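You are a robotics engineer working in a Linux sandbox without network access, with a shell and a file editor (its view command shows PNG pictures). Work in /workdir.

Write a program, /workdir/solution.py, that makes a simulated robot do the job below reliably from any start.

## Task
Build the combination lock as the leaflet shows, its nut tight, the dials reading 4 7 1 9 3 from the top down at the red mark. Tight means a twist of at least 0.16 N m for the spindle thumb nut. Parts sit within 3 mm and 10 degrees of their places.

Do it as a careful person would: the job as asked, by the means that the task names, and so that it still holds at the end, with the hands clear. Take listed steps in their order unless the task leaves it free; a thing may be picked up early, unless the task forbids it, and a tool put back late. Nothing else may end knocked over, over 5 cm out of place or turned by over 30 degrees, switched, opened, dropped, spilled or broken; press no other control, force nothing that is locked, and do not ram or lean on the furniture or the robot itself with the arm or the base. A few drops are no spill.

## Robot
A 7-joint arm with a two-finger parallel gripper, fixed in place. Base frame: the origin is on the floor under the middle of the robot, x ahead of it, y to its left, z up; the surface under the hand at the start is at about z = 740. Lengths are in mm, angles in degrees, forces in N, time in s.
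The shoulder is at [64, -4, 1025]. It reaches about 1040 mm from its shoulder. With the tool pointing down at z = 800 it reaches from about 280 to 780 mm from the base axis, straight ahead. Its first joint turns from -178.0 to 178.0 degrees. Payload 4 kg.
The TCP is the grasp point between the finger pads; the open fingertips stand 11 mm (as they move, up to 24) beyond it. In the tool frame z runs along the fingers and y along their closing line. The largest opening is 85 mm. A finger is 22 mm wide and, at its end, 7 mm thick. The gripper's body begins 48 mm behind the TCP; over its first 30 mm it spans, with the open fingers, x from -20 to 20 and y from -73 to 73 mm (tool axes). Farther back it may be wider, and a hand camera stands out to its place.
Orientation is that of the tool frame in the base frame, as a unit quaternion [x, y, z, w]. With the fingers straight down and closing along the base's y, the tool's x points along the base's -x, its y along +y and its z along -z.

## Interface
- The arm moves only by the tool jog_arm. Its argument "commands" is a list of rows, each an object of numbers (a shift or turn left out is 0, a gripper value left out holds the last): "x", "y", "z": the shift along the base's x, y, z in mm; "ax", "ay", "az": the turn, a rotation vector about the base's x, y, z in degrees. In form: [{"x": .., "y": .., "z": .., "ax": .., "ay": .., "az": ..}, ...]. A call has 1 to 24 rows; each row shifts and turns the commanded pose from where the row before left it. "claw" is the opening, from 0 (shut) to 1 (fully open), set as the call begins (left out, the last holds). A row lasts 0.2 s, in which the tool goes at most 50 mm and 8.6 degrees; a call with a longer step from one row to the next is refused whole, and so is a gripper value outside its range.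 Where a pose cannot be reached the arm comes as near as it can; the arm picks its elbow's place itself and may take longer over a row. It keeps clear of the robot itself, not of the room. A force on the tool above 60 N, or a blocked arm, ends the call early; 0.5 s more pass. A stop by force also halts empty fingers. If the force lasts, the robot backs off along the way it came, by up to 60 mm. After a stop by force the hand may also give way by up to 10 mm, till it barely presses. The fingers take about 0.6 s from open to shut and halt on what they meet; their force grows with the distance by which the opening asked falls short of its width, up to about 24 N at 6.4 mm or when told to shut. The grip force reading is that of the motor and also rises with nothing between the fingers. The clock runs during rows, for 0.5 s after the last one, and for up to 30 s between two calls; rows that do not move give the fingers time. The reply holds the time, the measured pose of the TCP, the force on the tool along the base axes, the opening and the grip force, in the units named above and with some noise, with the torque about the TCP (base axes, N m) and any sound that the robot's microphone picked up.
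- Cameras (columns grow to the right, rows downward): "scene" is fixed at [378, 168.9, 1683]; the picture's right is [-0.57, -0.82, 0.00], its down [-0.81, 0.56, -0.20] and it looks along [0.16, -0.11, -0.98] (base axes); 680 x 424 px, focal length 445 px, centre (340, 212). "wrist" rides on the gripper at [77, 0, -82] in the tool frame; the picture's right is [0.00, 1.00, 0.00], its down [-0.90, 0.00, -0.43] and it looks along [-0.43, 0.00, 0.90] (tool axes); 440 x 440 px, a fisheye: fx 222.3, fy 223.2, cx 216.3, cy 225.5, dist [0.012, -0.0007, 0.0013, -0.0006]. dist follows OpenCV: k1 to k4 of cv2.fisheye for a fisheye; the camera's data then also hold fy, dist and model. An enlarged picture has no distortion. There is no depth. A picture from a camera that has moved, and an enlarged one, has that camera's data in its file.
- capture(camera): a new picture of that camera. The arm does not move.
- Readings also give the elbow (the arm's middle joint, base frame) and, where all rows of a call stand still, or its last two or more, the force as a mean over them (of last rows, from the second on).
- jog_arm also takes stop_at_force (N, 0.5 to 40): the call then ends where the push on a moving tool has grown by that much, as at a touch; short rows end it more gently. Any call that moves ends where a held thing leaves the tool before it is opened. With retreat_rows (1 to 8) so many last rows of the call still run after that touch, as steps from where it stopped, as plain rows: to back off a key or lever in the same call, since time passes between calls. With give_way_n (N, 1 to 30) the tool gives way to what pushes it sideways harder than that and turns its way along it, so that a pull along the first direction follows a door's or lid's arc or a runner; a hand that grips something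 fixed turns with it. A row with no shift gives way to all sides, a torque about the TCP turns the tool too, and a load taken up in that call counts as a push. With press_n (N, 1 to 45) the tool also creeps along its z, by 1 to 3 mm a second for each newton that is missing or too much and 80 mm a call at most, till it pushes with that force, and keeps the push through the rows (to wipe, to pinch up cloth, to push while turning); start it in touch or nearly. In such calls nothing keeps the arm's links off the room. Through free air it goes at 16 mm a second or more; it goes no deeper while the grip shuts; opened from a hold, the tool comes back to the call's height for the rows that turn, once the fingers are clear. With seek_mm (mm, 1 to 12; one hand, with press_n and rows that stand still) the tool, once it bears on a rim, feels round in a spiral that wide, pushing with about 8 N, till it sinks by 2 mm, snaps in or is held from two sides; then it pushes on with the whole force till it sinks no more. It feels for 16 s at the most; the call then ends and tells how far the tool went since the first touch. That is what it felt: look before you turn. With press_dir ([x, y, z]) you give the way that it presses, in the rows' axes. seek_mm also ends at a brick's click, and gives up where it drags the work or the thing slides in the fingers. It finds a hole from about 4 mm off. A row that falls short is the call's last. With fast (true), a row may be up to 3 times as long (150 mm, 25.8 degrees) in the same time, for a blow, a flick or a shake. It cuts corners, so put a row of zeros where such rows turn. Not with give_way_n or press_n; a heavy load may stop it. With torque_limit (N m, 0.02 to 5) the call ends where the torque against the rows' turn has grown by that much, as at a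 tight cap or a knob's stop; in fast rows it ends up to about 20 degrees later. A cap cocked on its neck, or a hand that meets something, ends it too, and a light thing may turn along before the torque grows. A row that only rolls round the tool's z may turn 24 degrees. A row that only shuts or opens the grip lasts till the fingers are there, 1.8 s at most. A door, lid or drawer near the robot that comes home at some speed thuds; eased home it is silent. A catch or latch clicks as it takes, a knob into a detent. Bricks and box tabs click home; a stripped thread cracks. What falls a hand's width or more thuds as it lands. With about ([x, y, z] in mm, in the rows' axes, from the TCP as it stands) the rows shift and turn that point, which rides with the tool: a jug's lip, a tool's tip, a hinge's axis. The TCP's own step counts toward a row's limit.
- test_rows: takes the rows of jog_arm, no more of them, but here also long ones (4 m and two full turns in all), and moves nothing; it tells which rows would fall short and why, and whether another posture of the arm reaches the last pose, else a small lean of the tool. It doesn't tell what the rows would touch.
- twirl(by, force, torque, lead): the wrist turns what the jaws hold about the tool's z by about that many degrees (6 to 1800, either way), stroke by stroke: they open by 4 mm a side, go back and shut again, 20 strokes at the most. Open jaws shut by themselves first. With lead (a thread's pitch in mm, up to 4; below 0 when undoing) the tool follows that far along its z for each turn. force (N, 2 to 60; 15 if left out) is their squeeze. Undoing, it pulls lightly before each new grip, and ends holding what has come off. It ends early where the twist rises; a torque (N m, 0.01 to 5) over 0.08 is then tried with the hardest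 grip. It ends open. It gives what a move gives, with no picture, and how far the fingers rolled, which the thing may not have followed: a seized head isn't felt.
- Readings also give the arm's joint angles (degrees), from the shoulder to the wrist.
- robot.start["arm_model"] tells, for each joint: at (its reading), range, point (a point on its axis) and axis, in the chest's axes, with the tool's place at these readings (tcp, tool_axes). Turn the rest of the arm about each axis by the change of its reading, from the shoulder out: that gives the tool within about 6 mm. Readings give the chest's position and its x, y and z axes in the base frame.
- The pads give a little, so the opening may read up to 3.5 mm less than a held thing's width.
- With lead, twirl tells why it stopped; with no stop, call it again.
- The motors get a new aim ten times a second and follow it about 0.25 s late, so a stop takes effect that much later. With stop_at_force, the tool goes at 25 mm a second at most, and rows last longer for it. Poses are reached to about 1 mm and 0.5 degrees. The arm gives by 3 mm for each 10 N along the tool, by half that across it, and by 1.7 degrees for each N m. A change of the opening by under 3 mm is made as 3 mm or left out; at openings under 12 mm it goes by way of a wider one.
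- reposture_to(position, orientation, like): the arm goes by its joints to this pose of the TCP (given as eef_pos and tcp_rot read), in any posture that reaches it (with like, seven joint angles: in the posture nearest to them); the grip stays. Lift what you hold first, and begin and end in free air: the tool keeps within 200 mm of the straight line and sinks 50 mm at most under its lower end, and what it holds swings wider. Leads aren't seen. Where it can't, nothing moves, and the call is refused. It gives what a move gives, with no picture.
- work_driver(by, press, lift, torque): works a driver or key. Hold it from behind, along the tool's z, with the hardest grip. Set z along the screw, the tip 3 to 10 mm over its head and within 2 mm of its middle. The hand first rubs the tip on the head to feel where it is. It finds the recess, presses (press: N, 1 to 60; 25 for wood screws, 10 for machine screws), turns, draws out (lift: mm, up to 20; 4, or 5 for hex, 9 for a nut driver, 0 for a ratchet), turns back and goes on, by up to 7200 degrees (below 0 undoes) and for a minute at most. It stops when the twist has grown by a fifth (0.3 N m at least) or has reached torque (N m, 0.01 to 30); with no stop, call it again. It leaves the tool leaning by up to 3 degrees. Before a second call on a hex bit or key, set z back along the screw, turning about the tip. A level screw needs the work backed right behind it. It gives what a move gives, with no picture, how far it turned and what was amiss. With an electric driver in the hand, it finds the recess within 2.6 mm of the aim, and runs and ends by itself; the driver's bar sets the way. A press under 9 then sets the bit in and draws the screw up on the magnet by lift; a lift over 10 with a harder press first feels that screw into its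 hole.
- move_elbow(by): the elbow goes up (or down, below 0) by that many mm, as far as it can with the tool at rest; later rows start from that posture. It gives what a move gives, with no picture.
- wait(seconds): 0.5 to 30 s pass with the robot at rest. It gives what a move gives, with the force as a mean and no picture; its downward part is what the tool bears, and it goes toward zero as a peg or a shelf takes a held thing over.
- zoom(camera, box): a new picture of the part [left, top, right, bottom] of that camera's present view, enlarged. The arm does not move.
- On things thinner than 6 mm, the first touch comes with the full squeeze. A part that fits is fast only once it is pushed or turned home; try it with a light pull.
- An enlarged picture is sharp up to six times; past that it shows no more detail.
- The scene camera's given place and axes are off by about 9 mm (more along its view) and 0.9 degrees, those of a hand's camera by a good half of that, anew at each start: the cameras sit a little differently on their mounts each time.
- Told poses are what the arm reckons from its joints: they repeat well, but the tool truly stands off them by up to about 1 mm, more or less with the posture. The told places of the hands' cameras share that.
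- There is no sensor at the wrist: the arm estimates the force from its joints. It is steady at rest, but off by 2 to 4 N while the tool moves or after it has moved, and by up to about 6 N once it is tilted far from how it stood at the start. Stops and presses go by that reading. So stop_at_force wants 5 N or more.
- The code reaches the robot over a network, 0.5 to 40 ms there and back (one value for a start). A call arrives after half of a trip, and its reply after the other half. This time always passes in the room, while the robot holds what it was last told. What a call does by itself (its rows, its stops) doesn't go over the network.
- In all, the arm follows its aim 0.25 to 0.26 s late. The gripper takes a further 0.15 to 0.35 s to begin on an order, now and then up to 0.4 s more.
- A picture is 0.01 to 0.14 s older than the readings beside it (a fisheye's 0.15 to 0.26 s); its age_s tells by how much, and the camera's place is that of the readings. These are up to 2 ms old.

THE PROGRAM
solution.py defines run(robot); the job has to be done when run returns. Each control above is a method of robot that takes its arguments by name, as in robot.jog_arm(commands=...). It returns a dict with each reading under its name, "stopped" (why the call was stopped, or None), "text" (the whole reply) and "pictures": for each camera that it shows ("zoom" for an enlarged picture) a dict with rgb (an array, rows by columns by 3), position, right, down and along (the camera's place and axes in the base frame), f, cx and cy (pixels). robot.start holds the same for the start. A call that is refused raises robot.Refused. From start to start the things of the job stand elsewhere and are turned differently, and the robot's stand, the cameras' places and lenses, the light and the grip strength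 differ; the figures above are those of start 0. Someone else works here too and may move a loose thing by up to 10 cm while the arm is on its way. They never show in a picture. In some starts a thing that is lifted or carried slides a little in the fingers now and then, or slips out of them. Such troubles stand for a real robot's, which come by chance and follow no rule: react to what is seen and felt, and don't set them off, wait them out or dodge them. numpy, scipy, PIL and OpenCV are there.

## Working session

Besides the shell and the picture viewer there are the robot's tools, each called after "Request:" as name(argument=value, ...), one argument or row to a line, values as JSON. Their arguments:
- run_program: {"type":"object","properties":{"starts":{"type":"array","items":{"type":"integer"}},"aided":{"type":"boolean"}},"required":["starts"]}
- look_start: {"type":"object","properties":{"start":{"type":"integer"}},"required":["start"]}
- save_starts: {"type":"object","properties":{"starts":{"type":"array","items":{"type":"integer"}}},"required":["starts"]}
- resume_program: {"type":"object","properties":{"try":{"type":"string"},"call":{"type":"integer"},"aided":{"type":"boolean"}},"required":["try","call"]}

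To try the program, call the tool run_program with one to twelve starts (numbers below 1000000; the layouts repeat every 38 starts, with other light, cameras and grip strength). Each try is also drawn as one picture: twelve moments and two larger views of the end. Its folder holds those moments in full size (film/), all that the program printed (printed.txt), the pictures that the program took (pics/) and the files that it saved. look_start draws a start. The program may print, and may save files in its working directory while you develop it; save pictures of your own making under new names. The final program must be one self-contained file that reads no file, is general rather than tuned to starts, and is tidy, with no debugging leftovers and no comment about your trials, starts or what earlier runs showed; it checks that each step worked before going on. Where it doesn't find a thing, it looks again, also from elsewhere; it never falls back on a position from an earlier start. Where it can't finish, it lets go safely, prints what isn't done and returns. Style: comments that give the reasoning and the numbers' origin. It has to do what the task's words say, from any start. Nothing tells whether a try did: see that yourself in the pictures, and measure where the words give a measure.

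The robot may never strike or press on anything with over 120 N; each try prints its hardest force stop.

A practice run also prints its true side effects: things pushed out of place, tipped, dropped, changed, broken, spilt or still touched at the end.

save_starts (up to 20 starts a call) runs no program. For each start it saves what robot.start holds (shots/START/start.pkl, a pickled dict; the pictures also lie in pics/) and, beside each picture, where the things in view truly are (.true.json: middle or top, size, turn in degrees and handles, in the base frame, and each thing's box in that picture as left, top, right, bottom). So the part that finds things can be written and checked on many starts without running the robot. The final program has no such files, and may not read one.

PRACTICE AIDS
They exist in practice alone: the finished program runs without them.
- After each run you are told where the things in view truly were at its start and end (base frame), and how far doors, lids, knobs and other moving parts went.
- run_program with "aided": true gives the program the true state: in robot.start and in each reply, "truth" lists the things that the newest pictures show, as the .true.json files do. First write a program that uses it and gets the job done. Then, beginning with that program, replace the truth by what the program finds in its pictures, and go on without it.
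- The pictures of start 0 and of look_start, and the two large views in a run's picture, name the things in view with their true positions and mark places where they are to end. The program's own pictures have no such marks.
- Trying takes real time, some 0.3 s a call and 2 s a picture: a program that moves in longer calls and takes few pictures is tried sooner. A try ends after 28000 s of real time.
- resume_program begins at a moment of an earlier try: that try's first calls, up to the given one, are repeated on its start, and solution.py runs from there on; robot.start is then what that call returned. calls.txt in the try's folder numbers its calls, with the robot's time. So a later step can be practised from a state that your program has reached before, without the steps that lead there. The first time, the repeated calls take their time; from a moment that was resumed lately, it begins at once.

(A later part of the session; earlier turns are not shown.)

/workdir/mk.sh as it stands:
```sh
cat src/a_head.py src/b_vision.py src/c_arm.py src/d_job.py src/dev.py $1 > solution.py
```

```bash
cd /workdir && sed -n 1,330p src/d_job.py
```

```text
# ---------------------------------------------------------------------------------- looking round

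HIGH = TABLE_Z + 330.0      # the leaflet, the tallest thing, is 265 mm high
TILE = 200.0                # between pictures from above; each shows about 300 mm


class Scout:
    """Carries the hand about, clear of all things, and finds the spindle and the parts."""

    def __init__(self, arm):
        self.arm, self.room = arm, None

    def travel(self, goal):
        """Goes straight there if that is clear, else over the top of the spindle."""
        arm, room = self.arm, self.room
        points = hand_points(arm.width)
        if arm.holding:     # the collar's loop reaches farthest
            points = np.vstack([points, arc(COLLAR.span, fingertips(arm.width) + 5, 16)[:, :3]])
        margin = min(12, *(room.clearance(apply(end, points)) - 1 for end in (arm.aim, goal)))
        for height in (0, room.floors[1] + 100, room.cruise, room.cruise + 50):
            stops = [arm.aim] + [arm.drawn_in(shift(z=max(0, height - end[2, 3])) @ end) for end in (arm.aim, goal)] + [goal]
            way = [arm.drawn_in(p) for a, b in zip(stops, stops[1:]) if not np.allclose(a, b) for p in arm.path(a, b)]
            halfway = [shift(*(b[:3, 3] - a[:3, 3]) / 2) @ a for a, b in zip([arm.aim] + way, way)]
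            if all(room.clearance(apply(p, points)) > margin for p in way + halfway):
                break
        if not arm.follow(way):
            raise Trouble("the arm stopped on its way")

    def overhead(self, point, z):
        """A pose at this height with the camera over the point, on the side away from the robot."""
        return self.arm.drawn_in(tool_pose((*point[:2], z), heading(point - self.arm.shoulder)) @ shift(x=-self.arm.mount[0, 3]))

    def go_home(self, toward):
        """Takes up the plain posture, near the robot and high over all things."""
        home = spin(toward) @ tool_pose((460, 0, HIGH), 0)
        if not self.arm.repose(home) and not self.arm.move(home):
            raise Trouble("the arm doesn't get to its resting place")

    def find_spindle(self, scene):
        """Looks over the green board that the scene camera shows, and failing that all over the table."""
        seen = find_green(View(scene["rgb"], camera_of(scene), scene["f"], (scene["cx"], scene["cy"])))
        places = [] if seen is None else [seen]
        places += [apply(spin(toward), (600, 0, TABLE_Z)) for toward in (0, 30, -30, 60, -60)]
        self.go_home(heading(places[0]))
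        for place in places:
            for _ in range(3):
                self.arm.move(self.overhead(place, HIGH))
                view = self.arm.look(place, 230)
                score, guess = find_block(view, place)
                if score > 0.35 and self.calibrate(guess):
                    return
                self.arm.move(shift(z=HIGH - self.arm.aim[2, 3]) @ self.arm.aim)
                place = find_green(view)
                if place is None:
                    break
        raise GiveUp("the spindle wasn't found")

    def calibrate(self, guess):
        """Finds the spindle's pose and the camera's true place on the hand from views all round."""
        arm, tools, views = self.arm, [], []
        self.room = Room(guess)
        outward = heading(guess[:3, 3] - arm.shoulder)
        # Turning the hand tells the camera's place across it, and leaning tells its place along it.
        for yaw, lean, toward in ((0, 0, 0), (-90, 0, 0), (-90, 18, 180), (90, 20, -90), (90, 20, 110), (145, 0, 0), (145, 22, 180)):
            tool = arm.drawn_in(tool_pose(guess[:3, 3] - 40 * UP, outward + yaw, leaning(lean, outward + toward)) @ shift(z=-95))
            if arm.reaches(tool) and self.room.clearance(apply(tool, hand_points(arm.width))) > 12:
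                self.travel(tool)
                tools.append(arm.tool)
                views.append(arm.look(guess[:3, 3] - 45 * UP, 55))
        if len(views) < 4:
            return False
        matches = [inv(view.camera) @ view.redrawn(guess[:3, 3] - 60 * UP, 75, 0.5).best_shift(
            spindle_outline(eye_in(view, guess)), guess, 14)[1] for view in views]

        def placed(x, i):
            return inv(tools[i] @ arm.mount @ pose(x[:3], x[3:6])) @ guess @ pose(x[6:9], (0, 0, x[9]))

        # The camera is told to within 5 mm and 0.6 degrees.
        x = fit_edges(views, spindle_outline, placed, (5, 5, 5, 0.6, 0.6, 0.6, 10, 10, 5, 3),
                      (2, 2, 1.5, 1, 0.7, 0.5, 0.4, 0.4), matches)
        mount, spindle = arm.mount @ pose(x[:3], x[3:6]), guess @ pose(x[6:9], (0, 0, x[9]))
        for view, tool in zip(views, tools):
            view.camera = tool @ mount
        if np.median([view.agreement(spindle_outline(eye_in(view, spindle)), spindle) for view in views]) < 0.45:
            return False
        red = sum(redness(view, spindle, FOOT_R, SEAT_Z - 3, SEAT_Z) for view in views)
        arm.mount, self.room.spindle = mount, spindle @ spin(0 if red[0] > red[180] else 180)
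        return True

    def find_leaflet(self):
        """Measures how much bare wood lies between the board and the leaflet's foot."""
        room = self.room
        edge = apply(room.board, (BOARD_HALF[0], 0, 0))
        self.travel(self.overhead(apply(room.board, (BOARD_HALF[0] - 70, 0, 0)), room.cruise))
        x, y = np.meshgrid(BOARD_HALF[0] + np.arange(4.0, 80.0), np.arange(-60.0, 61.0, 4))
        points = apply(room.board, np.dstack([x, y, np.full(x.shape, UNDER_Z - BOARD_Z)]))
        red, _, blue = np.moveaxis(self.arm.look(edge, 100).colours(points), 2, 0)
        wood = np.mean(red > 1.7 * blue, axis=0) > 0.5      # wood has three times as much red as blue, paper 1.1 times
        room.leaflet = BOARD_HALF[0] + 2 + np.cumprod(wood).sum()

    def tiles(self, focus, offset):
        """Places to look at from above that cover the table in front of the leaflet, nearest the focus first."""
        room = self.room
        start = apply(inv(room.board), focus) + offset
        grid = [(min(start[0] + TILE * i, room.leaflet - 70), start[1] + TILE * j, 0) for i in range(-3, 4)
                for j in range(-3, 4) if start[0] + TILE * i < room.leaflet + 80]
        places = [p for p in apply(room.board, grid) if 300 < norm((p - self.arm.shoulder)[:2]) < 900 and p[0] > 250]
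        return sorted(places, key=lambda place: norm(place - focus))

    def survey(self, focus, needed):
        """Looks over the table, from the focus outward, till as many parts of each kind are known as needed."""
        room, examined = self.room, []

        def missing():
            return [kind for kind in KINDS if sum(part.kind is kind for part in room.parts) < needed.count(kind)]

        def examine(spots):
            for _, point in sorted(spots, key=lambda spot: -spot[0]):
                if (missing() and all(norm((point - part.middle)[:2]) > part.kind.span + 5 for part in room.parts)
                        and all(norm(point - other) > 15 for other in examined)):
                    examined.append(point)
                    self.identify(point, missing())

        self.arm.open(WIDE)
        for offset in (0.0, TILE / 2):      # the second round sees each place from another side
            doubtful = []
            for place in self.tiles(focus, offset):
                if not missing():
                    return
                self.travel(self.overhead(place, room.cruise))
                view = self.arm.look(place, 145)
                spots = [(score, point) for score, point in spot_things(view, place + 5 * UP) if point[0] > 250
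                         and apply(inv(room.board), point)[0] < room.leaflet - 5 and not room.hidden(point, view.eye)]
                # Parts score 0.27 and more, the board's lettering and ends mostly under 0.25.
                examine([spot for spot in spots if spot[0] > 0.25])
                doubtful += [spot for spot in spots if spot[0] <= 0.25]
            examine(sorted(doubtful, key=lambda spot: -spot[0])[:40])

    def viewpoints(self, point):
        """Poses for a close look at a point from some 32 degrees off the vertical, the handiest first."""
        arm, room = self.arm, self.room
        outward, points, options = heading(point - arm.shoulder), hand_points(arm.width), []
        for yaw, lean, far in product(range(-150, 151, 30), (0, 15, 30), (62, 110)):
            tool = tool_pose(point, outward + yaw, leaning(lean, outward + 180)) @ shift(x=8, z=-far)
            eye = (tool @ arm.mount)[:3, 3]
            slant = angle_between(UP, eye - point)
            if 18 < slant < 55 and arm.reaches(tool) and not room.hidden(point, eye) and room.clearance(apply(tool, points)) > 10:
                options.append((abs(slant - 32) + lean / 3 + far / 3 + norm(turn_between(arm.aim, tool)) / 10, tool))
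        return [tool for _, tool in sorted(options, key=lambda option: option[0])]

    def identify(self, point, missing):
        """Finds out which part lies at a point, and how: in one look if it lies flat, else from three sides."""
        room, views, best = self.room, [], None
        for tool in self.viewpoints(point):
            eye = (tool @ self.arm.mount)[:3, 3]
            if len(views) < 3 and all(angle_between(eye - point, view.eye - point) > 30 for view in views):
                self.travel(tool)
                views.append(self.arm.look(point, 42))
                floors = room.floors if room.off_axis(point) < 85 else room.floors[:2]
                best = max((measure_part(views[-1:], kind, [pose((*point[:2], z + kind.height / 2)) for z in floors], 22)
                            for kind in KINDS), key=lambda seen: seen.fit)
                if best.fit > CLEAR_FIT and best.read and room.lies_flat(best.kind, best.frame):
                    break
        else:
            if not views:
                return
            best = max((measure_part(views, kind, all_tilts(point, 13), 22, (4, 4, 4, 8, 8)) for kind in missing),
                       key=lambda seen: seen.fit)
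        if best.fit > FAIR_FIT:
            room.parts = [part for part in room.parts if norm(part.middle - best.frame[:3, 3]) > 9]
            room.parts.append(Part(best.kind, room.laid(best.kind, best.frame, views[-1].eye)))

    def inspection_poses(self):
        """Poses for a slanted look at the spindle from different sides, beginning at the red mark."""
        arm, room = self.arm, self.room
        mark, points, chosen = heading(room.spindle[:3, 0]), hand_points(arm.width), []
        for offset in sorted(range(-165, 181, 15), key=abs):
            tool = tool_pose(room.spindle[:3, 3] - 40 * UP, mark + offset, leaning(22, mark + offset)) @ shift(z=-100)
            if all(abs(offset - other) > 40 for other in chosen) and arm.reaches(tool) and room.clearance(apply(tool, points)) > 10:
                chosen.append(offset)
                yield tool


# ---------------------------------------------------------------------------------- taking hold

TIP_GAP = 2.2       # the fingertips stay this far above a part's underside: twice the arm's error
SIDE_GAP = 6.0      # between each open finger and the part
HOVER = 20.0        # a held part is measured with its underside this high over the spindle's tip


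def held(kind, side, pitch):
    """A part's frame in the tool's, the camera toward the part's heading `side`, pitched between the pads.

    The more the pitch, the nearer the part sits to the pads' lowest corner, so that they keep off the floor.
    """
    sine, cosine, sign = np.sin(np.radians(pitch)), np.cos(np.radians(pitch)), np.copysign(1, pitch)
    corner = np.array([sign * PAD, 0, fingertips(2 * kind.radius)])
    up, inward = np.array([-sine, 0, -cosine]), np.array([-sign * cosine, 0, abs(sine)])
    middle = corner + up * (kind.height / 2 - TIP_GAP) + inward * max(PAD - abs(pitch) / 3, 1.5)
    return pose(middle, (0, pitch, 0)) @ FLIP @ spin(-side)


def awkwardness(kind, side):
    """How badly the pads meet a part with the camera toward this side of it; up to 10 it sits firmly."""
    off_keyway = 90 - abs(90 - side % 180)
    if kind is DIAL:        # ten-sided to the touch, with its corners under the digits
        return 2 * abs(18 - (side + 18) % 36)
    if kind is CORE:        # within 38 degrees of the keyway the pads meet the lugs
        return (90 - off_keyway) / 6 if off_keyway > 38 else 40
    if kind is COLLAR:      # beyond 20 degrees they meet the loop
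        return off_keyway / 6 if off_keyway < 20 else np.inf
    return 0


def opening(kind):
    return 2 * (kind.radius + SIDE_GAP) + (2 if kind is CORE else 0)


def approach(tool):
    """The way to a hold: along the fingers, and straight down for the last bit, past the board's edge."""
    above = shift(z=12) @ tool
    return [above @ shift(z=-30), above @ shift(z=-15), above, shift(z=6) @ tool, tool]


Step = namedtuple("Step", "kind seat turn name")    # seat: the height of the underside on the spindle


def leaflet_steps():
    for level, digit in enumerate(reversed(CODE)):
        yield Step(CORE, SEAT_Z + level * LEVEL, 0, f"core {level + 1}")
        yield Step(DIAL, SEAT_Z + level * LEVEL, -36 * digit, f"dial {level + 1} (at {digit})")
    yield Step(COLLAR, SEAT_Z + len(CODE) * LEVEL, 0, "end collar")
    yield Step(NUT, THREAD_START_Z, 0, "thumb nut")


class Planner:
    """Chooses holds that the arm reaches and that keep the hand clear."""

    def __init__(self, arm, room):
        self.arm, self.room = arm, room

    def place(self, step, height=None):
        """The step's part on the spindle's axis, in its seat or with its underside at this height."""
        return self.room.spindle @ pose((0, 0, (step.seat if height is None else height) + step.kind.height / 2), (0, 0, step.turn))

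    def room_for(self, tool, kind, part=None):
        """The hand's least clearance on its way to and from a hold; below 0 if it isn't reached."""
        way = approach(tool)
        if not all(self.arm.reaches(p) for p in (way[0], way[2], tool)):
            return -1
        points = hand_points(opening(kind))
        points = np.vstack([apply(p, points) for p in way[::2]] + [apply(tool, hand_points(2 * kind.radius))])
        return self.room.clearance(points, ignore=part)

    def fits_spindle(self, step, hold):
        """Whether a part so held can be measured over the spindle and slid down it."""
        tools = [self.place(step, height) @ inv(hold) for height in (HOVER, step.seat)]
        return (tilt_of(tools[0] @ FLIP) < (3 if step.kind is NUT else 25)      # twirling goes round the tool's z
                and all(self.arm.reaches(tool) for tool in tools)
                and self.room.clearance(apply(tools[1], hand_points(opening(step.kind))), spindle=False) > 5)

    def holds(self, kind, pitches, worst):
        """(cost, hold) for all ways to hold this kind of part, the cheapest first."""
        costs = [(awkwardness(kind, side) + abs(pitch) / 2, side, pitch) for side, pitch in product(range(0, 360, 9), pitches)
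                 if awkwardness(kind, side) <= worst]
        return [(cost, held(kind, side, pitch)) for cost, side, pitch in sorted(costs)]

    def best(self, part, holds, suits):
        """The cheapest hold with room for it, counting tight room and a wound-up wrist as costs."""
        best, lowest = None, np.inf
        for cost, hold in holds:
            if cost >= lowest:
                break
            tool = part.frame @ inv(hold)
            gap = self.room_for(tool, part.kind, part)
            if gap > 0.7:
                cost += abs(self.arm.joints(tool)[6]) / 40 + 15 * max(0, 2 - gap)
                if cost < lowest and suits(hold):
                    best, lowest = hold, cost
        return best

    def straight_hold(self, part, step):
        """A hold in which a part goes from where it lies to the spindle, or None."""
        # Pitched more toward the camera, a held part's wall would be out of its sight.
        holds = self.holds(part.kind, (0, 10, -10, 20), 10)
        if self.room.off_axis(part.middle) < SHAFT_R:
            holds = self.holds(part.kind, (0, 10), 10)
            return next((hold for _, hold in holds if self.fits_spindle(step, hold)
                         and all(self.arm.reaches(p @ inv(hold)) for p in (part.frame, shift(z=HOVER - step.seat) @ part.frame))), None)
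        if not self.room.lies_flat(part.kind, part.frame):
            return None
        return self.best(part, holds, lambda hold: self.fits_spindle(step, hold))

    def moving_hold(self, part):
        """A hold in which a part can be laid on a free spot, right side up or on its way there, or None."""
        if tilt_of(part.frame) < 120:
            holds = self.holds(part.kind, (0, 10, -10, 20, -20, 30, -30, 38, -38, 45, -45), 50)
        else:   # upside down: taken as flatly as the hand allows, to swing it over as far as can be
            holds = [(60 - abs(pitch) + cost - abs(pitch) / 2, hold @ FLIP) for pitch in (-60, -55, -45, 45)
                     for cost, hold in self.holds(part.kind, (pitch,), 50)]
            holds.sort(key=lambda option: option[0])
        return self.best(part, holds, lambda hold: self.resting_pose(part.kind, hold, part.middle, part) is not None)

    def resting_pose(self, kind, hold, near, part=None):
        """The tool's pose that lays a held part on a free spot of the board within easy reach, or None."""
        room = self.room
        spots = [spot for spot in apply(room.board, list(product(range(-100, 81, 45), range(-270, 271, 45), [0])))
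                 if room.off_axis(spot) > 125 and 430 < norm((spot - self.arm.shoulder)[:2]) < 660
                 and all(norm(spot - other.middle) > other.kind.span + kind.span + 25 for other in room.parts if other is not part)]
        spots.sort(key=lambda spot: norm(spot - near))
        # What can't be laid flat is let go leaning: below 74 degrees a dial falls flat, else it stays on its rim.
        for tilt, spot in product((0, 65, 72, 90), spots[:8]):
            options = []
            for turn in range(0, 360, 30):
                frame = spin(turn)
                frame = pose(turn=tilt * unit(swing(-(frame @ inv(hold))[:3, 2], UP))) @ frame
                frame[:3, 3] = spot + half_height(kind, frame) * UP
                tool = frame @ inv(hold)
                if tilt_of(tool @ FLIP) < 62 and self.room_for(tool, kind, part) > 0.7:
                    options.append((abs(self.arm.joints(tool)[6]), turn, tool))
            if options:
                return min(options)[2]
        return None


# ---------------------------------------------------------------------------------- the job

TWISTS = (0.25, 0.21, 0.18)     # N m, all above the 0.16 asked for; the lower ones in case the pads slip first
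```

```bash
cd /workdir && sed -n 330,600p src/d_job.py; cat src/dev.py devrun.py off.py t8.py
```

```text
TWISTS = (0.25, 0.21, 0.18)     # N m, all above the 0.16 asked for; the lower ones in case the pads slip first


class Job:
    """Goes through the leaflet's steps, and mends what goes wrong on the way."""

    def __init__(self, robot):
        self.robot, self.arm = robot, Arm(robot)
        self.scout = Scout(self.arm)
        self.room = self.planner = None
        self.steps = list(leaflet_steps())      # those still to do
        self.hold = None            # the held part's frame in the tool's
        self.refusals = 0           # how often the part in this hold wouldn't go on
        self.lost_near = None       # where to begin looking for parts that are unaccounted for
        self.on_spindle = False     # whether the step's part may be on the spindle
        self.felt_seat = False      # whether it was felt to reach its seat

    def build(self):
        self.persist("finding the spindle", self.get_bearings)
        while self.steps:
            step = self.steps[0]
            self.persist(step.name, lambda: self.advance(step))
            self.room.stack = min(step.seat, THREAD_END_Z) + step.kind.height - SEAT_Z
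            self.steps.pop(0)

    def persist(self, name, action):
        """Repeats an action till it reports success, backing off after each trouble."""
        troubled = False
        for _ in range(16):
            try:
                if troubled:
                    self.back_off()
                troubled = False
                if action():
                    return
            except (Trouble, self.robot.Refused) as trouble:
                print(f"{name}: {trouble}")
                troubled = True
                if isinstance(trouble, Slipped):
                    self.lost_near = self.arm.tool[:3, 3]
                    self.on_spindle = self.room.off_axis(self.lost_near) < 60
        raise GiveUp(f"{name}: too many tries")

    def back_off(self):
        """Leaves the spindle, or whatever is under the hand, straight upward."""
        arm = self.arm
        if not arm.holding and arm.width < opening(DIAL) - 3:
            arm.open(arm.width + 2 * SIDE_GAP)
        top = self.room.cruise if self.room else HIGH
        if arm.aim[2, 3] < top and not arm.move(arm.drawn_in(shift(z=top - arm.aim[2, 3]) @ arm.aim), step=10):
            self.scout.go_home(heading(arm.tool[:3, 3]))

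    def get_bearings(self):
        self.scout.find_spindle(self.robot.start["pictures"]["scene"])
        self.scout.find_leaflet()
        self.room = self.scout.room
        self.planner = Planner(self.arm, self.room)
        self.lost_near = apply(self.room.board, (TILE / 2, TILE / 2, 0))
        return True

    def advance(self, step):
        """One go at getting the step's part into its place. True once it is seen to be there."""
        if not self.arm.holding:
            part = self.inspect(step) if self.on_spindle else None
            if part and step.kind is NUT:
                return self.tighten(step, part)
            if part and self.in_place(step, part.frame):
                self.on_spindle, self.lost_near = False, None
                return True
            self.on_spindle = part is not None
            if not self.pick(*self.choose(step, part)):
                return False
        if self.refusals < 2 and self.planner.fits_spindle(step, self.hold):
            self.put_on(step)
        else:
            self.set_down(step.kind)
        return False

    def in_place(self, step, frame):
        """Within the task's 3 mm and 10 degrees, with some to spare for the measurement."""
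        place = self.planner.place(step)
        return abs(frame[2, 3] - place[2, 3]) < 2.4 and (step.kind is not DIAL or norm(turn_between(place, frame)) < 8)

    def inspect(self, step):
        """The step's part as it sits on the spindle, at whatever height, or None if it isn't on it."""
        kind, felt_seat, self.felt_seat = step.kind, self.felt_seat, False
        lowest = THREAD_END_Z if kind is NUT else step.seat
        guesses = [self.planner.place(step, height) for height in np.arange(lowest, lowest + 13 if felt_seat else 2, 3)]
        middle, span = (guesses[0][:3, 3] + guesses[-1][:3, 3]) / 2, guesses[-1][2, 3] - guesses[0][2, 3]
        self.arm.open(WIDE)
        for tool in islice(self.scout.inspection_poses(), 3):
            self.scout.travel(tool)
            seen = measure_part([self.arm.look(middle, 24 + span / 2.5)], kind, guesses, 2.5, (0.5, 0.5, 3, 3, 3))
            if seen.fit > FAIR_FIT and seen.frame[2, 3] > guesses[0][2, 3] - 3 and (seen.read or kind is not DIAL):
                return Part(kind, seen.frame)
        return Part(kind, self.planner.place(step)) if felt_seat else None

    def choose(self, step, part):
        """The part to take next, if none is given, and its hold."""
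        room, planner = self.room, self.planner
        parts = [part] if part else [part for part in room.parts if part.kind is step.kind]
        if not part and (self.lost_near is not None or not parts):
            self.scout.survey(room.board[:3, 3] if self.lost_near is None else self.lost_near, [s.kind for s in self.steps])
            self.lost_near = None
            parts = [part for part in room.parts if part.kind is step.kind]
        parts.sort(key=lambda part: (part.failures, room.off_axis(part.middle)))
        for find_hold, part in product((lambda part: planner.straight_hold(part, step), planner.moving_hold), parts):
            hold = find_hold(part)
            if hold is not None:
                return part, hold
        raise GiveUp(f"no {step.kind.name} " + ("can be reached" if parts else "was found"))

    def pick(self, part, hold):
        """Takes a part after a last look. False if it has moved, so that another hold is needed."""
        arm, room, kind = self.arm, self.room, part.kind
        arm.open(opening(kind))
        if self.on_spindle:
            tool = part.frame @ inv(hold)
            way = [shift(z=self.planner.room.spindle[2, 3] + HOVER + kind.height / 2 - part.middle[2]) @ tool, tool]
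            self.scout.travel(way[0])
        else:
            self.scout.travel(approach(part.frame @ inv(hold))[0])
            view = arm.look(part.middle, kind.radius + 10)
            seen = measure_part([view], kind, [part.frame], 8, (2, 2, 2, 2, 2))
            if seen.fit < FAIR_FIT:
                room.parts.remove(part)
                self.lost_near = part.middle
                raise Trouble(f"the {kind.name} isn't where it was")
            before, part.frame = part.frame, room.laid(kind, seen.frame, view.eye)
            if norm(part.middle - before[:3, 3]) > 3 or norm(turn_between(before, part.frame)) > 8:
                return False
            way = approach(part.frame @ inv(hold))[1:]
        arm.settle(way[0])
        part.failures += 1
        if not arm.follow([p for a, b in zip(way, way[1:]) for p in arm.path(a, b, step=4)], stop_at_force=10):
            raise Trouble(f"the fingers met something on their way to the {kind.name}")
        arm.shut()
        # The pads give by up to 3.5 mm, and a core's lugs add 4 mm.
        if not -4 < arm.width - 2 * kind.radius < 5:
            arm.open(opening(kind))
            raise Trouble(f"the fingers didn't close on the {kind.name}")
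        self.hold, self.refusals, self.on_spindle = hold, 0, False
        if part in room.parts:
            room.parts.remove(part)
        if not arm.follow([p for a, b in zip(way[::-1], way[-2::-1]) for p in arm.path(a, b, step=8)]):
            raise Trouble(f"the {kind.name} didn't come up freely")
        return True

    def set_down(self, kind):
        """Lays the held part on a free spot and looks how it lies."""
        arm = self.arm
        tool = self.planner.resting_pose(kind, self.hold, arm.tool[:3, 3])
        if tool is None:
            raise GiveUp("there is no free spot on the board")
        way = approach(tool)
        self.scout.travel(way[0])
        arm.follow(way[1:3])
        arm.move(shift(z=-1) @ tool, step=2, stop_at_force=7)
        arm.open(opening(kind))
        arm.follow(way[-2::-1])
        arm.open(WIDE)
        self.lost_near = (tool @ self.hold)[:3, 3]
        self.scout.identify(self.lost_near, [kind])

    def put_on(self, step):
        """Measures how the part sits in the fingers, slides it down the spindle and lets go."""
        arm, kind, planner = self.arm, step.kind, self.planner
        self.scout.travel(planner.place(step, HOVER) @ inv(self.hold))
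        # Between the pads a part can only slide and pitch.
        guesses = [arm.tool @ pose(self.hold[:3, 3], (0, pitch, 0)) @ shift(*-self.hold[:3, 3]) @ self.hold for pitch in (0, -12, 12)]
        seen = measure_part([arm.look(guesses[0][:3, 3], kind.radius + 9)], kind, guesses, 7)
        self.refusals += 1
        if seen.fit < FAIR_FIT:
            raise Trouble(f"the {kind.name} can't be made out in the fingers")
        self.hold = inv(arm.tool) @ seen.frame
        if not planner.fits_spindle(step, self.hold):
            raise Trouble(f"the {kind.name} has turned in the fingers")

        def tool_at(height):
            return planner.place(step, height) @ inv(self.hold)

        def height():
            return apply(inv(self.room.spindle) @ arm.tool, self.hold[:3, 3])[2] - kind.height / 2

        # At the lowest level the palm would meet the spindle's tip, so the part slides the last few mm by itself.
        palm = apply(inv(self.room.spindle) @ tool_at(step.seat), (0, 0, -PALM))[2]
        lowest = step.seat + max(0, 1.5 - palm)
        arm.settle(tool_at(4))
        arm.move(tool_at(lowest - (2 if kind is NUT else 0.3)), step=2.5, stop_at_force=10)
        if height() > lowest + (1.2 if kind is NUT else 2.5):
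            arm.seek()
        if height() > lowest + (1.2 if kind is NUT else 2.5):
            raise Trouble(f"the {kind.name} doesn't go down to its seat")
        self.on_spindle = self.felt_seat = True
        if kind is NUT:
            self.twirl(360, TWISTS[0])
        else:
            arm.open(opening(kind))
        arm.move(arm.drawn_in(shift(z=self.room.cruise - arm.aim[2, 3]) @ arm.aim), step=15)

    def twirl(self, angle, twist):
        """Turns the nut, and tells whether the twist was reached."""
        self.arm.holding = False
        reply = self.arm.note(self.robot.twirl(by=angle, lead=np.copysign(PITCH, angle), torque=twist), lost_aim=True)
        return "twist" in (reply["stopped"] or "")

    def tighten(self, step, nut):
        """Runs the nut down from where it is seen to sit. True once it is down and has twice borne the twist."""
        arm = self.arm
        to_go = apply(inv(self.room.spindle), nut.middle)[2] - NUT.height / 2 - THREAD_END_Z
        hold = self.planner.straight_hold(Part(NUT, self.planner.place(step)), step)
        tool = self.planner.place(step, THREAD_END_Z + max(to_go, 0) + 1) @ inv(hold)
        arm.open(opening(NUT))
        self.scout.travel(shift(z=HOVER + 5) @ tool)
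        arm.settle(shift(z=NUT.height) @ tool)
        if not arm.move(tool, step=3, stop_at_force=10):
            raise Trouble("the fingers met the nut from above")
        tight = False
        if to_go > 1.5:
            self.twirl(min(900, 360 * to_go / PITCH), TWISTS[0])
        else:
            for twist in TWISTS:
                tight = self.twirl(450 if twist == TWISTS[0] else 90, twist) and self.twirl(90, twist)
                if tight:
                    break
        self.felt_seat = True
        arm.move(arm.drawn_in(shift(z=self.room.cruise - arm.aim[2, 3]) @ arm.aim), step=15)
        return tight

    def check(self):
        """Reads the finished lock; returns the names of the dials that don't show their digit at the mark."""
        self.arm.open(WIDE)
        wrong = [step for step in leaflet_steps() if step.kind is DIAL]
        for tool in islice(self.scout.inspection_poses(), 2):
            if wrong:
                self.scout.travel(tool)
                view = self.arm.look(apply(self.room.spindle, (0, 0, SEAT_Z + 2.5 * LEVEL)), 36)
                wrong = [step for step in wrong if norm(turn_between(
                    self.planner.place(step), read_dial(view, self.planner.place(step))[0])) > 10]
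        return [step.name for step in wrong]

    def leave(self):
        """Puts down what is held and takes the hand away."""
        try:
            self.back_off()
            if self.arm.holding:
                self.set_down(self.steps[0].kind)
                self.back_off()
            self.arm.open(WIDE)
            if self.room:
                self.scout.travel(self.scout.overhead(0.75 * self.room.spindle[:3, 3], HIGH))
        except (Trouble, GiveUp, self.robot.Refused) as trouble:
            print(f"leaving: {trouble}")


def run(robot):
    job = Job(robot)
    try:
        job.build()
        wrong = job.check()
        print("Not at the red mark: " + ", ".join(wrong) if wrong else "The lock is built and its nut is tight.")
    except (Trouble, GiveUp, robot.Refused) as reason:
        print(f"Stopped, {reason}. Not done: " + (", ".join(step.name for step in job.steps) or "the last check"))
    job.leave()


# ================= development only
import pickle, time
np.set_printoptions(suppress=True, precision=2, linewidth=170)
LOG = []
def log(*a): print(*a, flush=True)
# ---- instrumentation
import traceback
DATA=[]; STACK=[]; OUT=[]
def rel(A,B):
    R=inv(A)@B; return np.r_[R[:3,3],swing(UP,R[:3,2])[:2],heading(R[:3,0])]
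def dlog(*a): OUT.append(' '.join(str(x) for x in a))
def traced(cls,name,show=None):
    f=getattr(cls,name)
    def g(self,*a,**k):
        STACK.append(name); t0=time.process_time()
        try:
            r=f(self,*a,**k)
            if show: dlog('  '*len(STACK)+name,show(self,r,*a),f'[{time.process_time()-t0:.1f}s]')
            return r
        except Exception as e:
            if show: dlog('  '*len(STACK)+name,'RAISED',repr(e),'| stopped:',JOB[0].arm.reading['stopped'],'w',JOB[0].arm.width,'at',JOB[0].arm.tool[:3,3],'t',JOB[0].arm.reading['clock'],JOB[0].arm.reading['joint angles'])
            raise
        finally: STACK.pop()
    setattr(cls,name,g)
JOB=[]
def fr(F): return f'{F[:3,3].round(1)} tilt {tilt_of(F):.1f} yaw {heading(F[:3,0]):.1f}'
def hd(H): return 'None' if H is None else f'{H[:3,3].round(1)} pitch {np.degrees(np.arctan2(-H[0,2],-H[2,2])):.1f} roll {np.degrees(np.arcsin(H[1,2])):.1f} side {heading(H[0,:2]):.0f}'
_look=Arm.look
def look(self,P,half):
    v=_look(self,P,half); v.index=len(DATA)
    DATA.append(dict(tag=STACK[-1] if STACK else '',jpg=cv2.imencode('.png',v.rgb)[1],tool=self.tool,mount=self.mount,f=v.focal,c=v.centre,P=P,half=half,t=self.reading['clock'],calls=[],width=self.width)); return v
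Arm.look=look
_mp=measure_part
def measure_part(views,kind,guesses,*a):
    r=_mp(views,kind,guesses,*a)
    DATA[views[-1].index]['calls'].append(dict(views=[v.index for v in views],kind=kind.name,guesses=guesses if len(guesses)<40 else guesses[0][:3,3],args=a,frame=r.frame,fit=r.fit,read=r.read))
    if STACK[-1]!='identify' or r.fit>.45: dlog('  '*len(STACK)+f'  see#{[v.index for v in views]}',kind.name,fr(r.frame),f'fit {r.fit:.2f}',r.read,'' if STACK[-1]=='identify' else rel(guesses[0],r.frame).round(1))
    return r
_init=Job.__init__
def init(self,robot): JOB.append(self); _init(self,robot)
Job.__init__=init
_follow=Arm.follow
def follow(self,poses,**k):
    r=_follow(self,poses,**k)
    if not r: dlog('  '*len(STACK)+'  short',self.tool[:3,3].round(1),'to',poses[-1][:3,3].round(1),self.reading['contact_force'],(self.reading['stopped'] or '')[:70],self.reading['joint angles'])
    return r
Arm.follow=follow
traced(Scout,'calibrate',lambda s,r,g:f'{r} {fr(s.room.spindle)}')
traced(Scout,'find_spindle'); traced(Scout,'find_leaflet',lambda s,r:s.room.leaflet)
traced(Scout,'survey',lambda s,r,*a:f'{len(s.room.parts)} parts')
traced(Scout,'identify',lambda s,r,p,m:f'{p.round()} -> {len(s.room.parts)}')
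traced(Scout,'go_home',lambda s,r,t:s.arm.reading['joint angles'])
traced(Arm,'seek',lambda s,r:f'{s.tool[:3,3]} {s.reading["stopped"]}')
traced(Job,'choose',lambda s,r,step,p:f'{step.name} {fr(r[0].frame)} hold {hd(r[1])}')
traced(Job,'pick',lambda s,r,p,h:f'{r} w {s.arm.width} t {s.arm.reading["clock"]} q {s.arm.reading["joint angles"]}')
traced(Job,'put_on',lambda s,r,st:f'{hd(s.hold)}')
traced(Job,'set_down',lambda s,r,k:'')
traced(Job,'inspect',lambda s,r,st:r and rel(s.planner.place(st),r.frame).round(1))
traced(Job,'twirl',lambda s,r,a,t:f'{a:.0f} {t} {r} rolled {s.arm.reading.get("fingers rolled")} {s.arm.reading["stopped"]} {s.arm.tool[:3,3]}')
traced(Job,'tighten',lambda s,r,*a:r); traced(Job,'check',lambda s,r:r); traced(Job,'back_off',lambda s,r:s.arm.reading['clock'])
_run=run
def run(robot):
    try: _run(robot)
    except Exception: print(traceback.format_exc())
    finally:
        room=JOB[0].scout.room
        DATA.append(dict(tag='end',spindle=room and room.spindle,leaflet=room and room.leaflet))
        pickle.dump(DATA,open('data.pkl','wb')); open('log.txt','w').write('\n'.join(OUT)+'\n')
import pickle,json,time,glob,os
exec(open('src/a_head.py').read()+open('src/b_vision.py').read()+open('src/c_arm.py').read())
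from mont import mont
np.set_printoptions(suppress=True,precision=2,linewidth=170)
class FR:
    def __init__(s,n): s.start=pickle.load(open(f'shots/{n}/start.pkl','rb'))
def truth(n):
    th={}
    for c in ('scene','wrist'):
        for t in json.load(open(f'shots/{n}/pics/000_{c}.true.json'))['things']: th[(t['name'],tuple(t['centre']))]=t
    return list(th.values())
exec(open('src/d_job.py').read())
exec(open('devh.py').read())
def mkview(d): return View(d['rgb'],d['tool']@d['mount'],d['f'],d['c'])
exec(open('off.py').read())
import sys
for n in range(20):
    a=Arm(FR(n)); T=truth(n)
    S=[t for t in T if t['name']=='lock spindle']
    c=np.array(S[0]['centre'][:2])+[0,8] if S else {1:(660,170),5:(610,170),15:(660,270)}[n]
    room=Room(pose((*c,872),(0,0,180))); room.leaflet=178
    room.parts=[Part(NAMES[t['name']],true_frame(t)) for t in T if t['name'] in NAMES]
    pl=Planner(a,room); out=[]; t0=time.time()
    for step in leaflet_steps():
        parts=sorted([p for p in room.parts if p.kind is step.kind],key=lambda p:room.off_axis(p.middle))
        got=None
        for p in parts:
            h=pl.straight_hold(p,step)
            if h is not None: got=p; out.append(f'{np.degrees(np.arctan2(-h[0,2],-h[2,2])):.0f}'); break
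        if not got:
            for p in parts:
                h=pl.moving_hold(p)
                if h is not None: got=p; out.append(f'M{np.degrees(np.arctan2(-h[0,2],-h[2,2])):.0f}{p.middle.round()}'); break
        if not got: got=parts[0]; out.append(f'FAIL{got.middle}')
        room.parts.remove(got); room.stack=step.seat+step.kind.height-SEAT_Z
    print(n,round(time.time()-t0,1),' '.join(out))
```

View /workdir/start0/pics/000_scene.png

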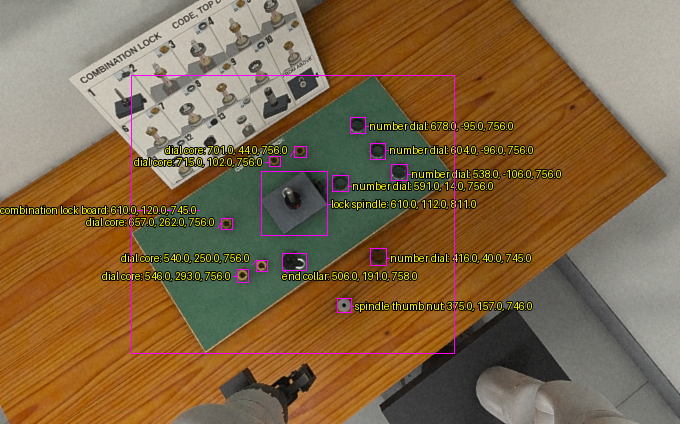

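```bash
cd /workdir && sh mk.sh devrun.py && python -c "import solution" && cat devh.py
```

```text
NAMES={'dial core':CORE,'number dial':DIAL,'end collar':COLLAR,'spindle thumb nut':NUT}
def true_frame(t):
    k=NAMES[t['name']]
    F=pose(t['centre'],(0,0,t['yaw']-(251.5 if k is DIAL else 90)))
    return F@shift(x=8.5) if k is COLLAR else F
DATA=[]
def rel(A,B): 
    R=inv(A)@B; return np.r_[R[:3,3],swing(UP,R[:3,2])[:2],heading(R[:3,0])]
def run(robot):
    try: go(robot)
    finally: pickle.dump(DATA,open('data.pkl','wb'))
def resumed(robot):
    s0=pickle.load(open('/workdir/shots/0/start.pkl','rb'))
    robot.start['pictures']['wrist']=s0['pictures']['wrist']
    job=Job(robot); job.arm.mount=pickle.load(open('/workdir/runs/007_start0/data.pkl','rb'))[0]['mount']
    job.room=Room(pose((609.74,119.34,871.35),(0,0,-179.89))); job.room.leaflet=175
    return job
def helpers(arm):
    def look(tag,P,half,**k):
        v=arm.look(P,half); DATA.append(dict(tag=tag,rgb=v.rgb,tool=arm.tool,mount=arm.mount,f=v.focal,c=v.centre,**k)); return v
    def st(t): r=arm.reading; log('  ',t,r['clock'],'F',r['contact_force'],'T',r['torque'],'w',r['grip_width'],r['stopped'],'miss',arm.tool[:3,3]-arm.aim[:3,3])
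    return look,st
```

Request:
run_program(
  starts=[0],
)

```text
start 0: the program ran to its end; ended at 1020 s after 390 calls; force stops 0; side effects: none; picture: runs/015_start0/film.png
truly, at the start (base frame, mm): dial core middle [540.0, 250.0, 756.0], turned -70.0 degrees; number dial middle [416.0, 40.0, 745.0], turned -109.0 degrees; dial core middle [546.0, 293.0, 756.0], turned -26.0 degrees; number dial middle [538.0, -106.0, 756.0], turned -70.0 degrees; dial core middle [701.0, 44.0, 756.0], turned -136.0 degrees; number dial middle [591.0, 14.0, 756.0], turned 74.0 degrees; dial core middle [657.0, 262.0, 756.0], turned -67.0 degrees; number dial middle [604.0, -96.0, 756.0], turned -65.0 degrees; dial core middle [715.0, 102.0, 756.0], turned 114.0 degrees; number dial middle [678.0, -95.0, 756.0], turned 152.0 degrees; end collar middle [506.0, 191.0, 758.0], turned 135.0 degrees; spindle thumb nut middle [375.0, 157.0, 746.0], turned -4.0 degrees; lock spindle middle [610.0, 112.0, 811.0], turned -90.0 degrees; combination lock board middle [610.0, 120.0, 745.0], turned -90.0 degrees
truly, at the end (base frame, mm): number dial middle [611.0, 120.0, 812.0], turned 109.0 degrees; number dial middle [611.0, 120.0, 842.0], turned -72.0 degrees; number dial middle [610.0, 120.0, 802.0], turned -36.0 degrees; number dial middle [611.0, 121.0, 822.0], turned 35.0 degrees; number dial middle [610.0, 120.0, 832.0], turned 180.0 degrees; end collar middle [619.0, 120.0, 854.0], turned -89.0 degrees; spindle thumb nut middle [610.0, 120.0, 867.0], turned -150.0 degrees; lock spindle middle [610.0, 112.0, 811.0], turned -90.0 degrees; combination lock board middle [610.0, 120.0, 745.0], turned -90.0 degrees
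dial 1 (at 3): the part slipped out of the fingers
The lock is built and its nut is tight.
```

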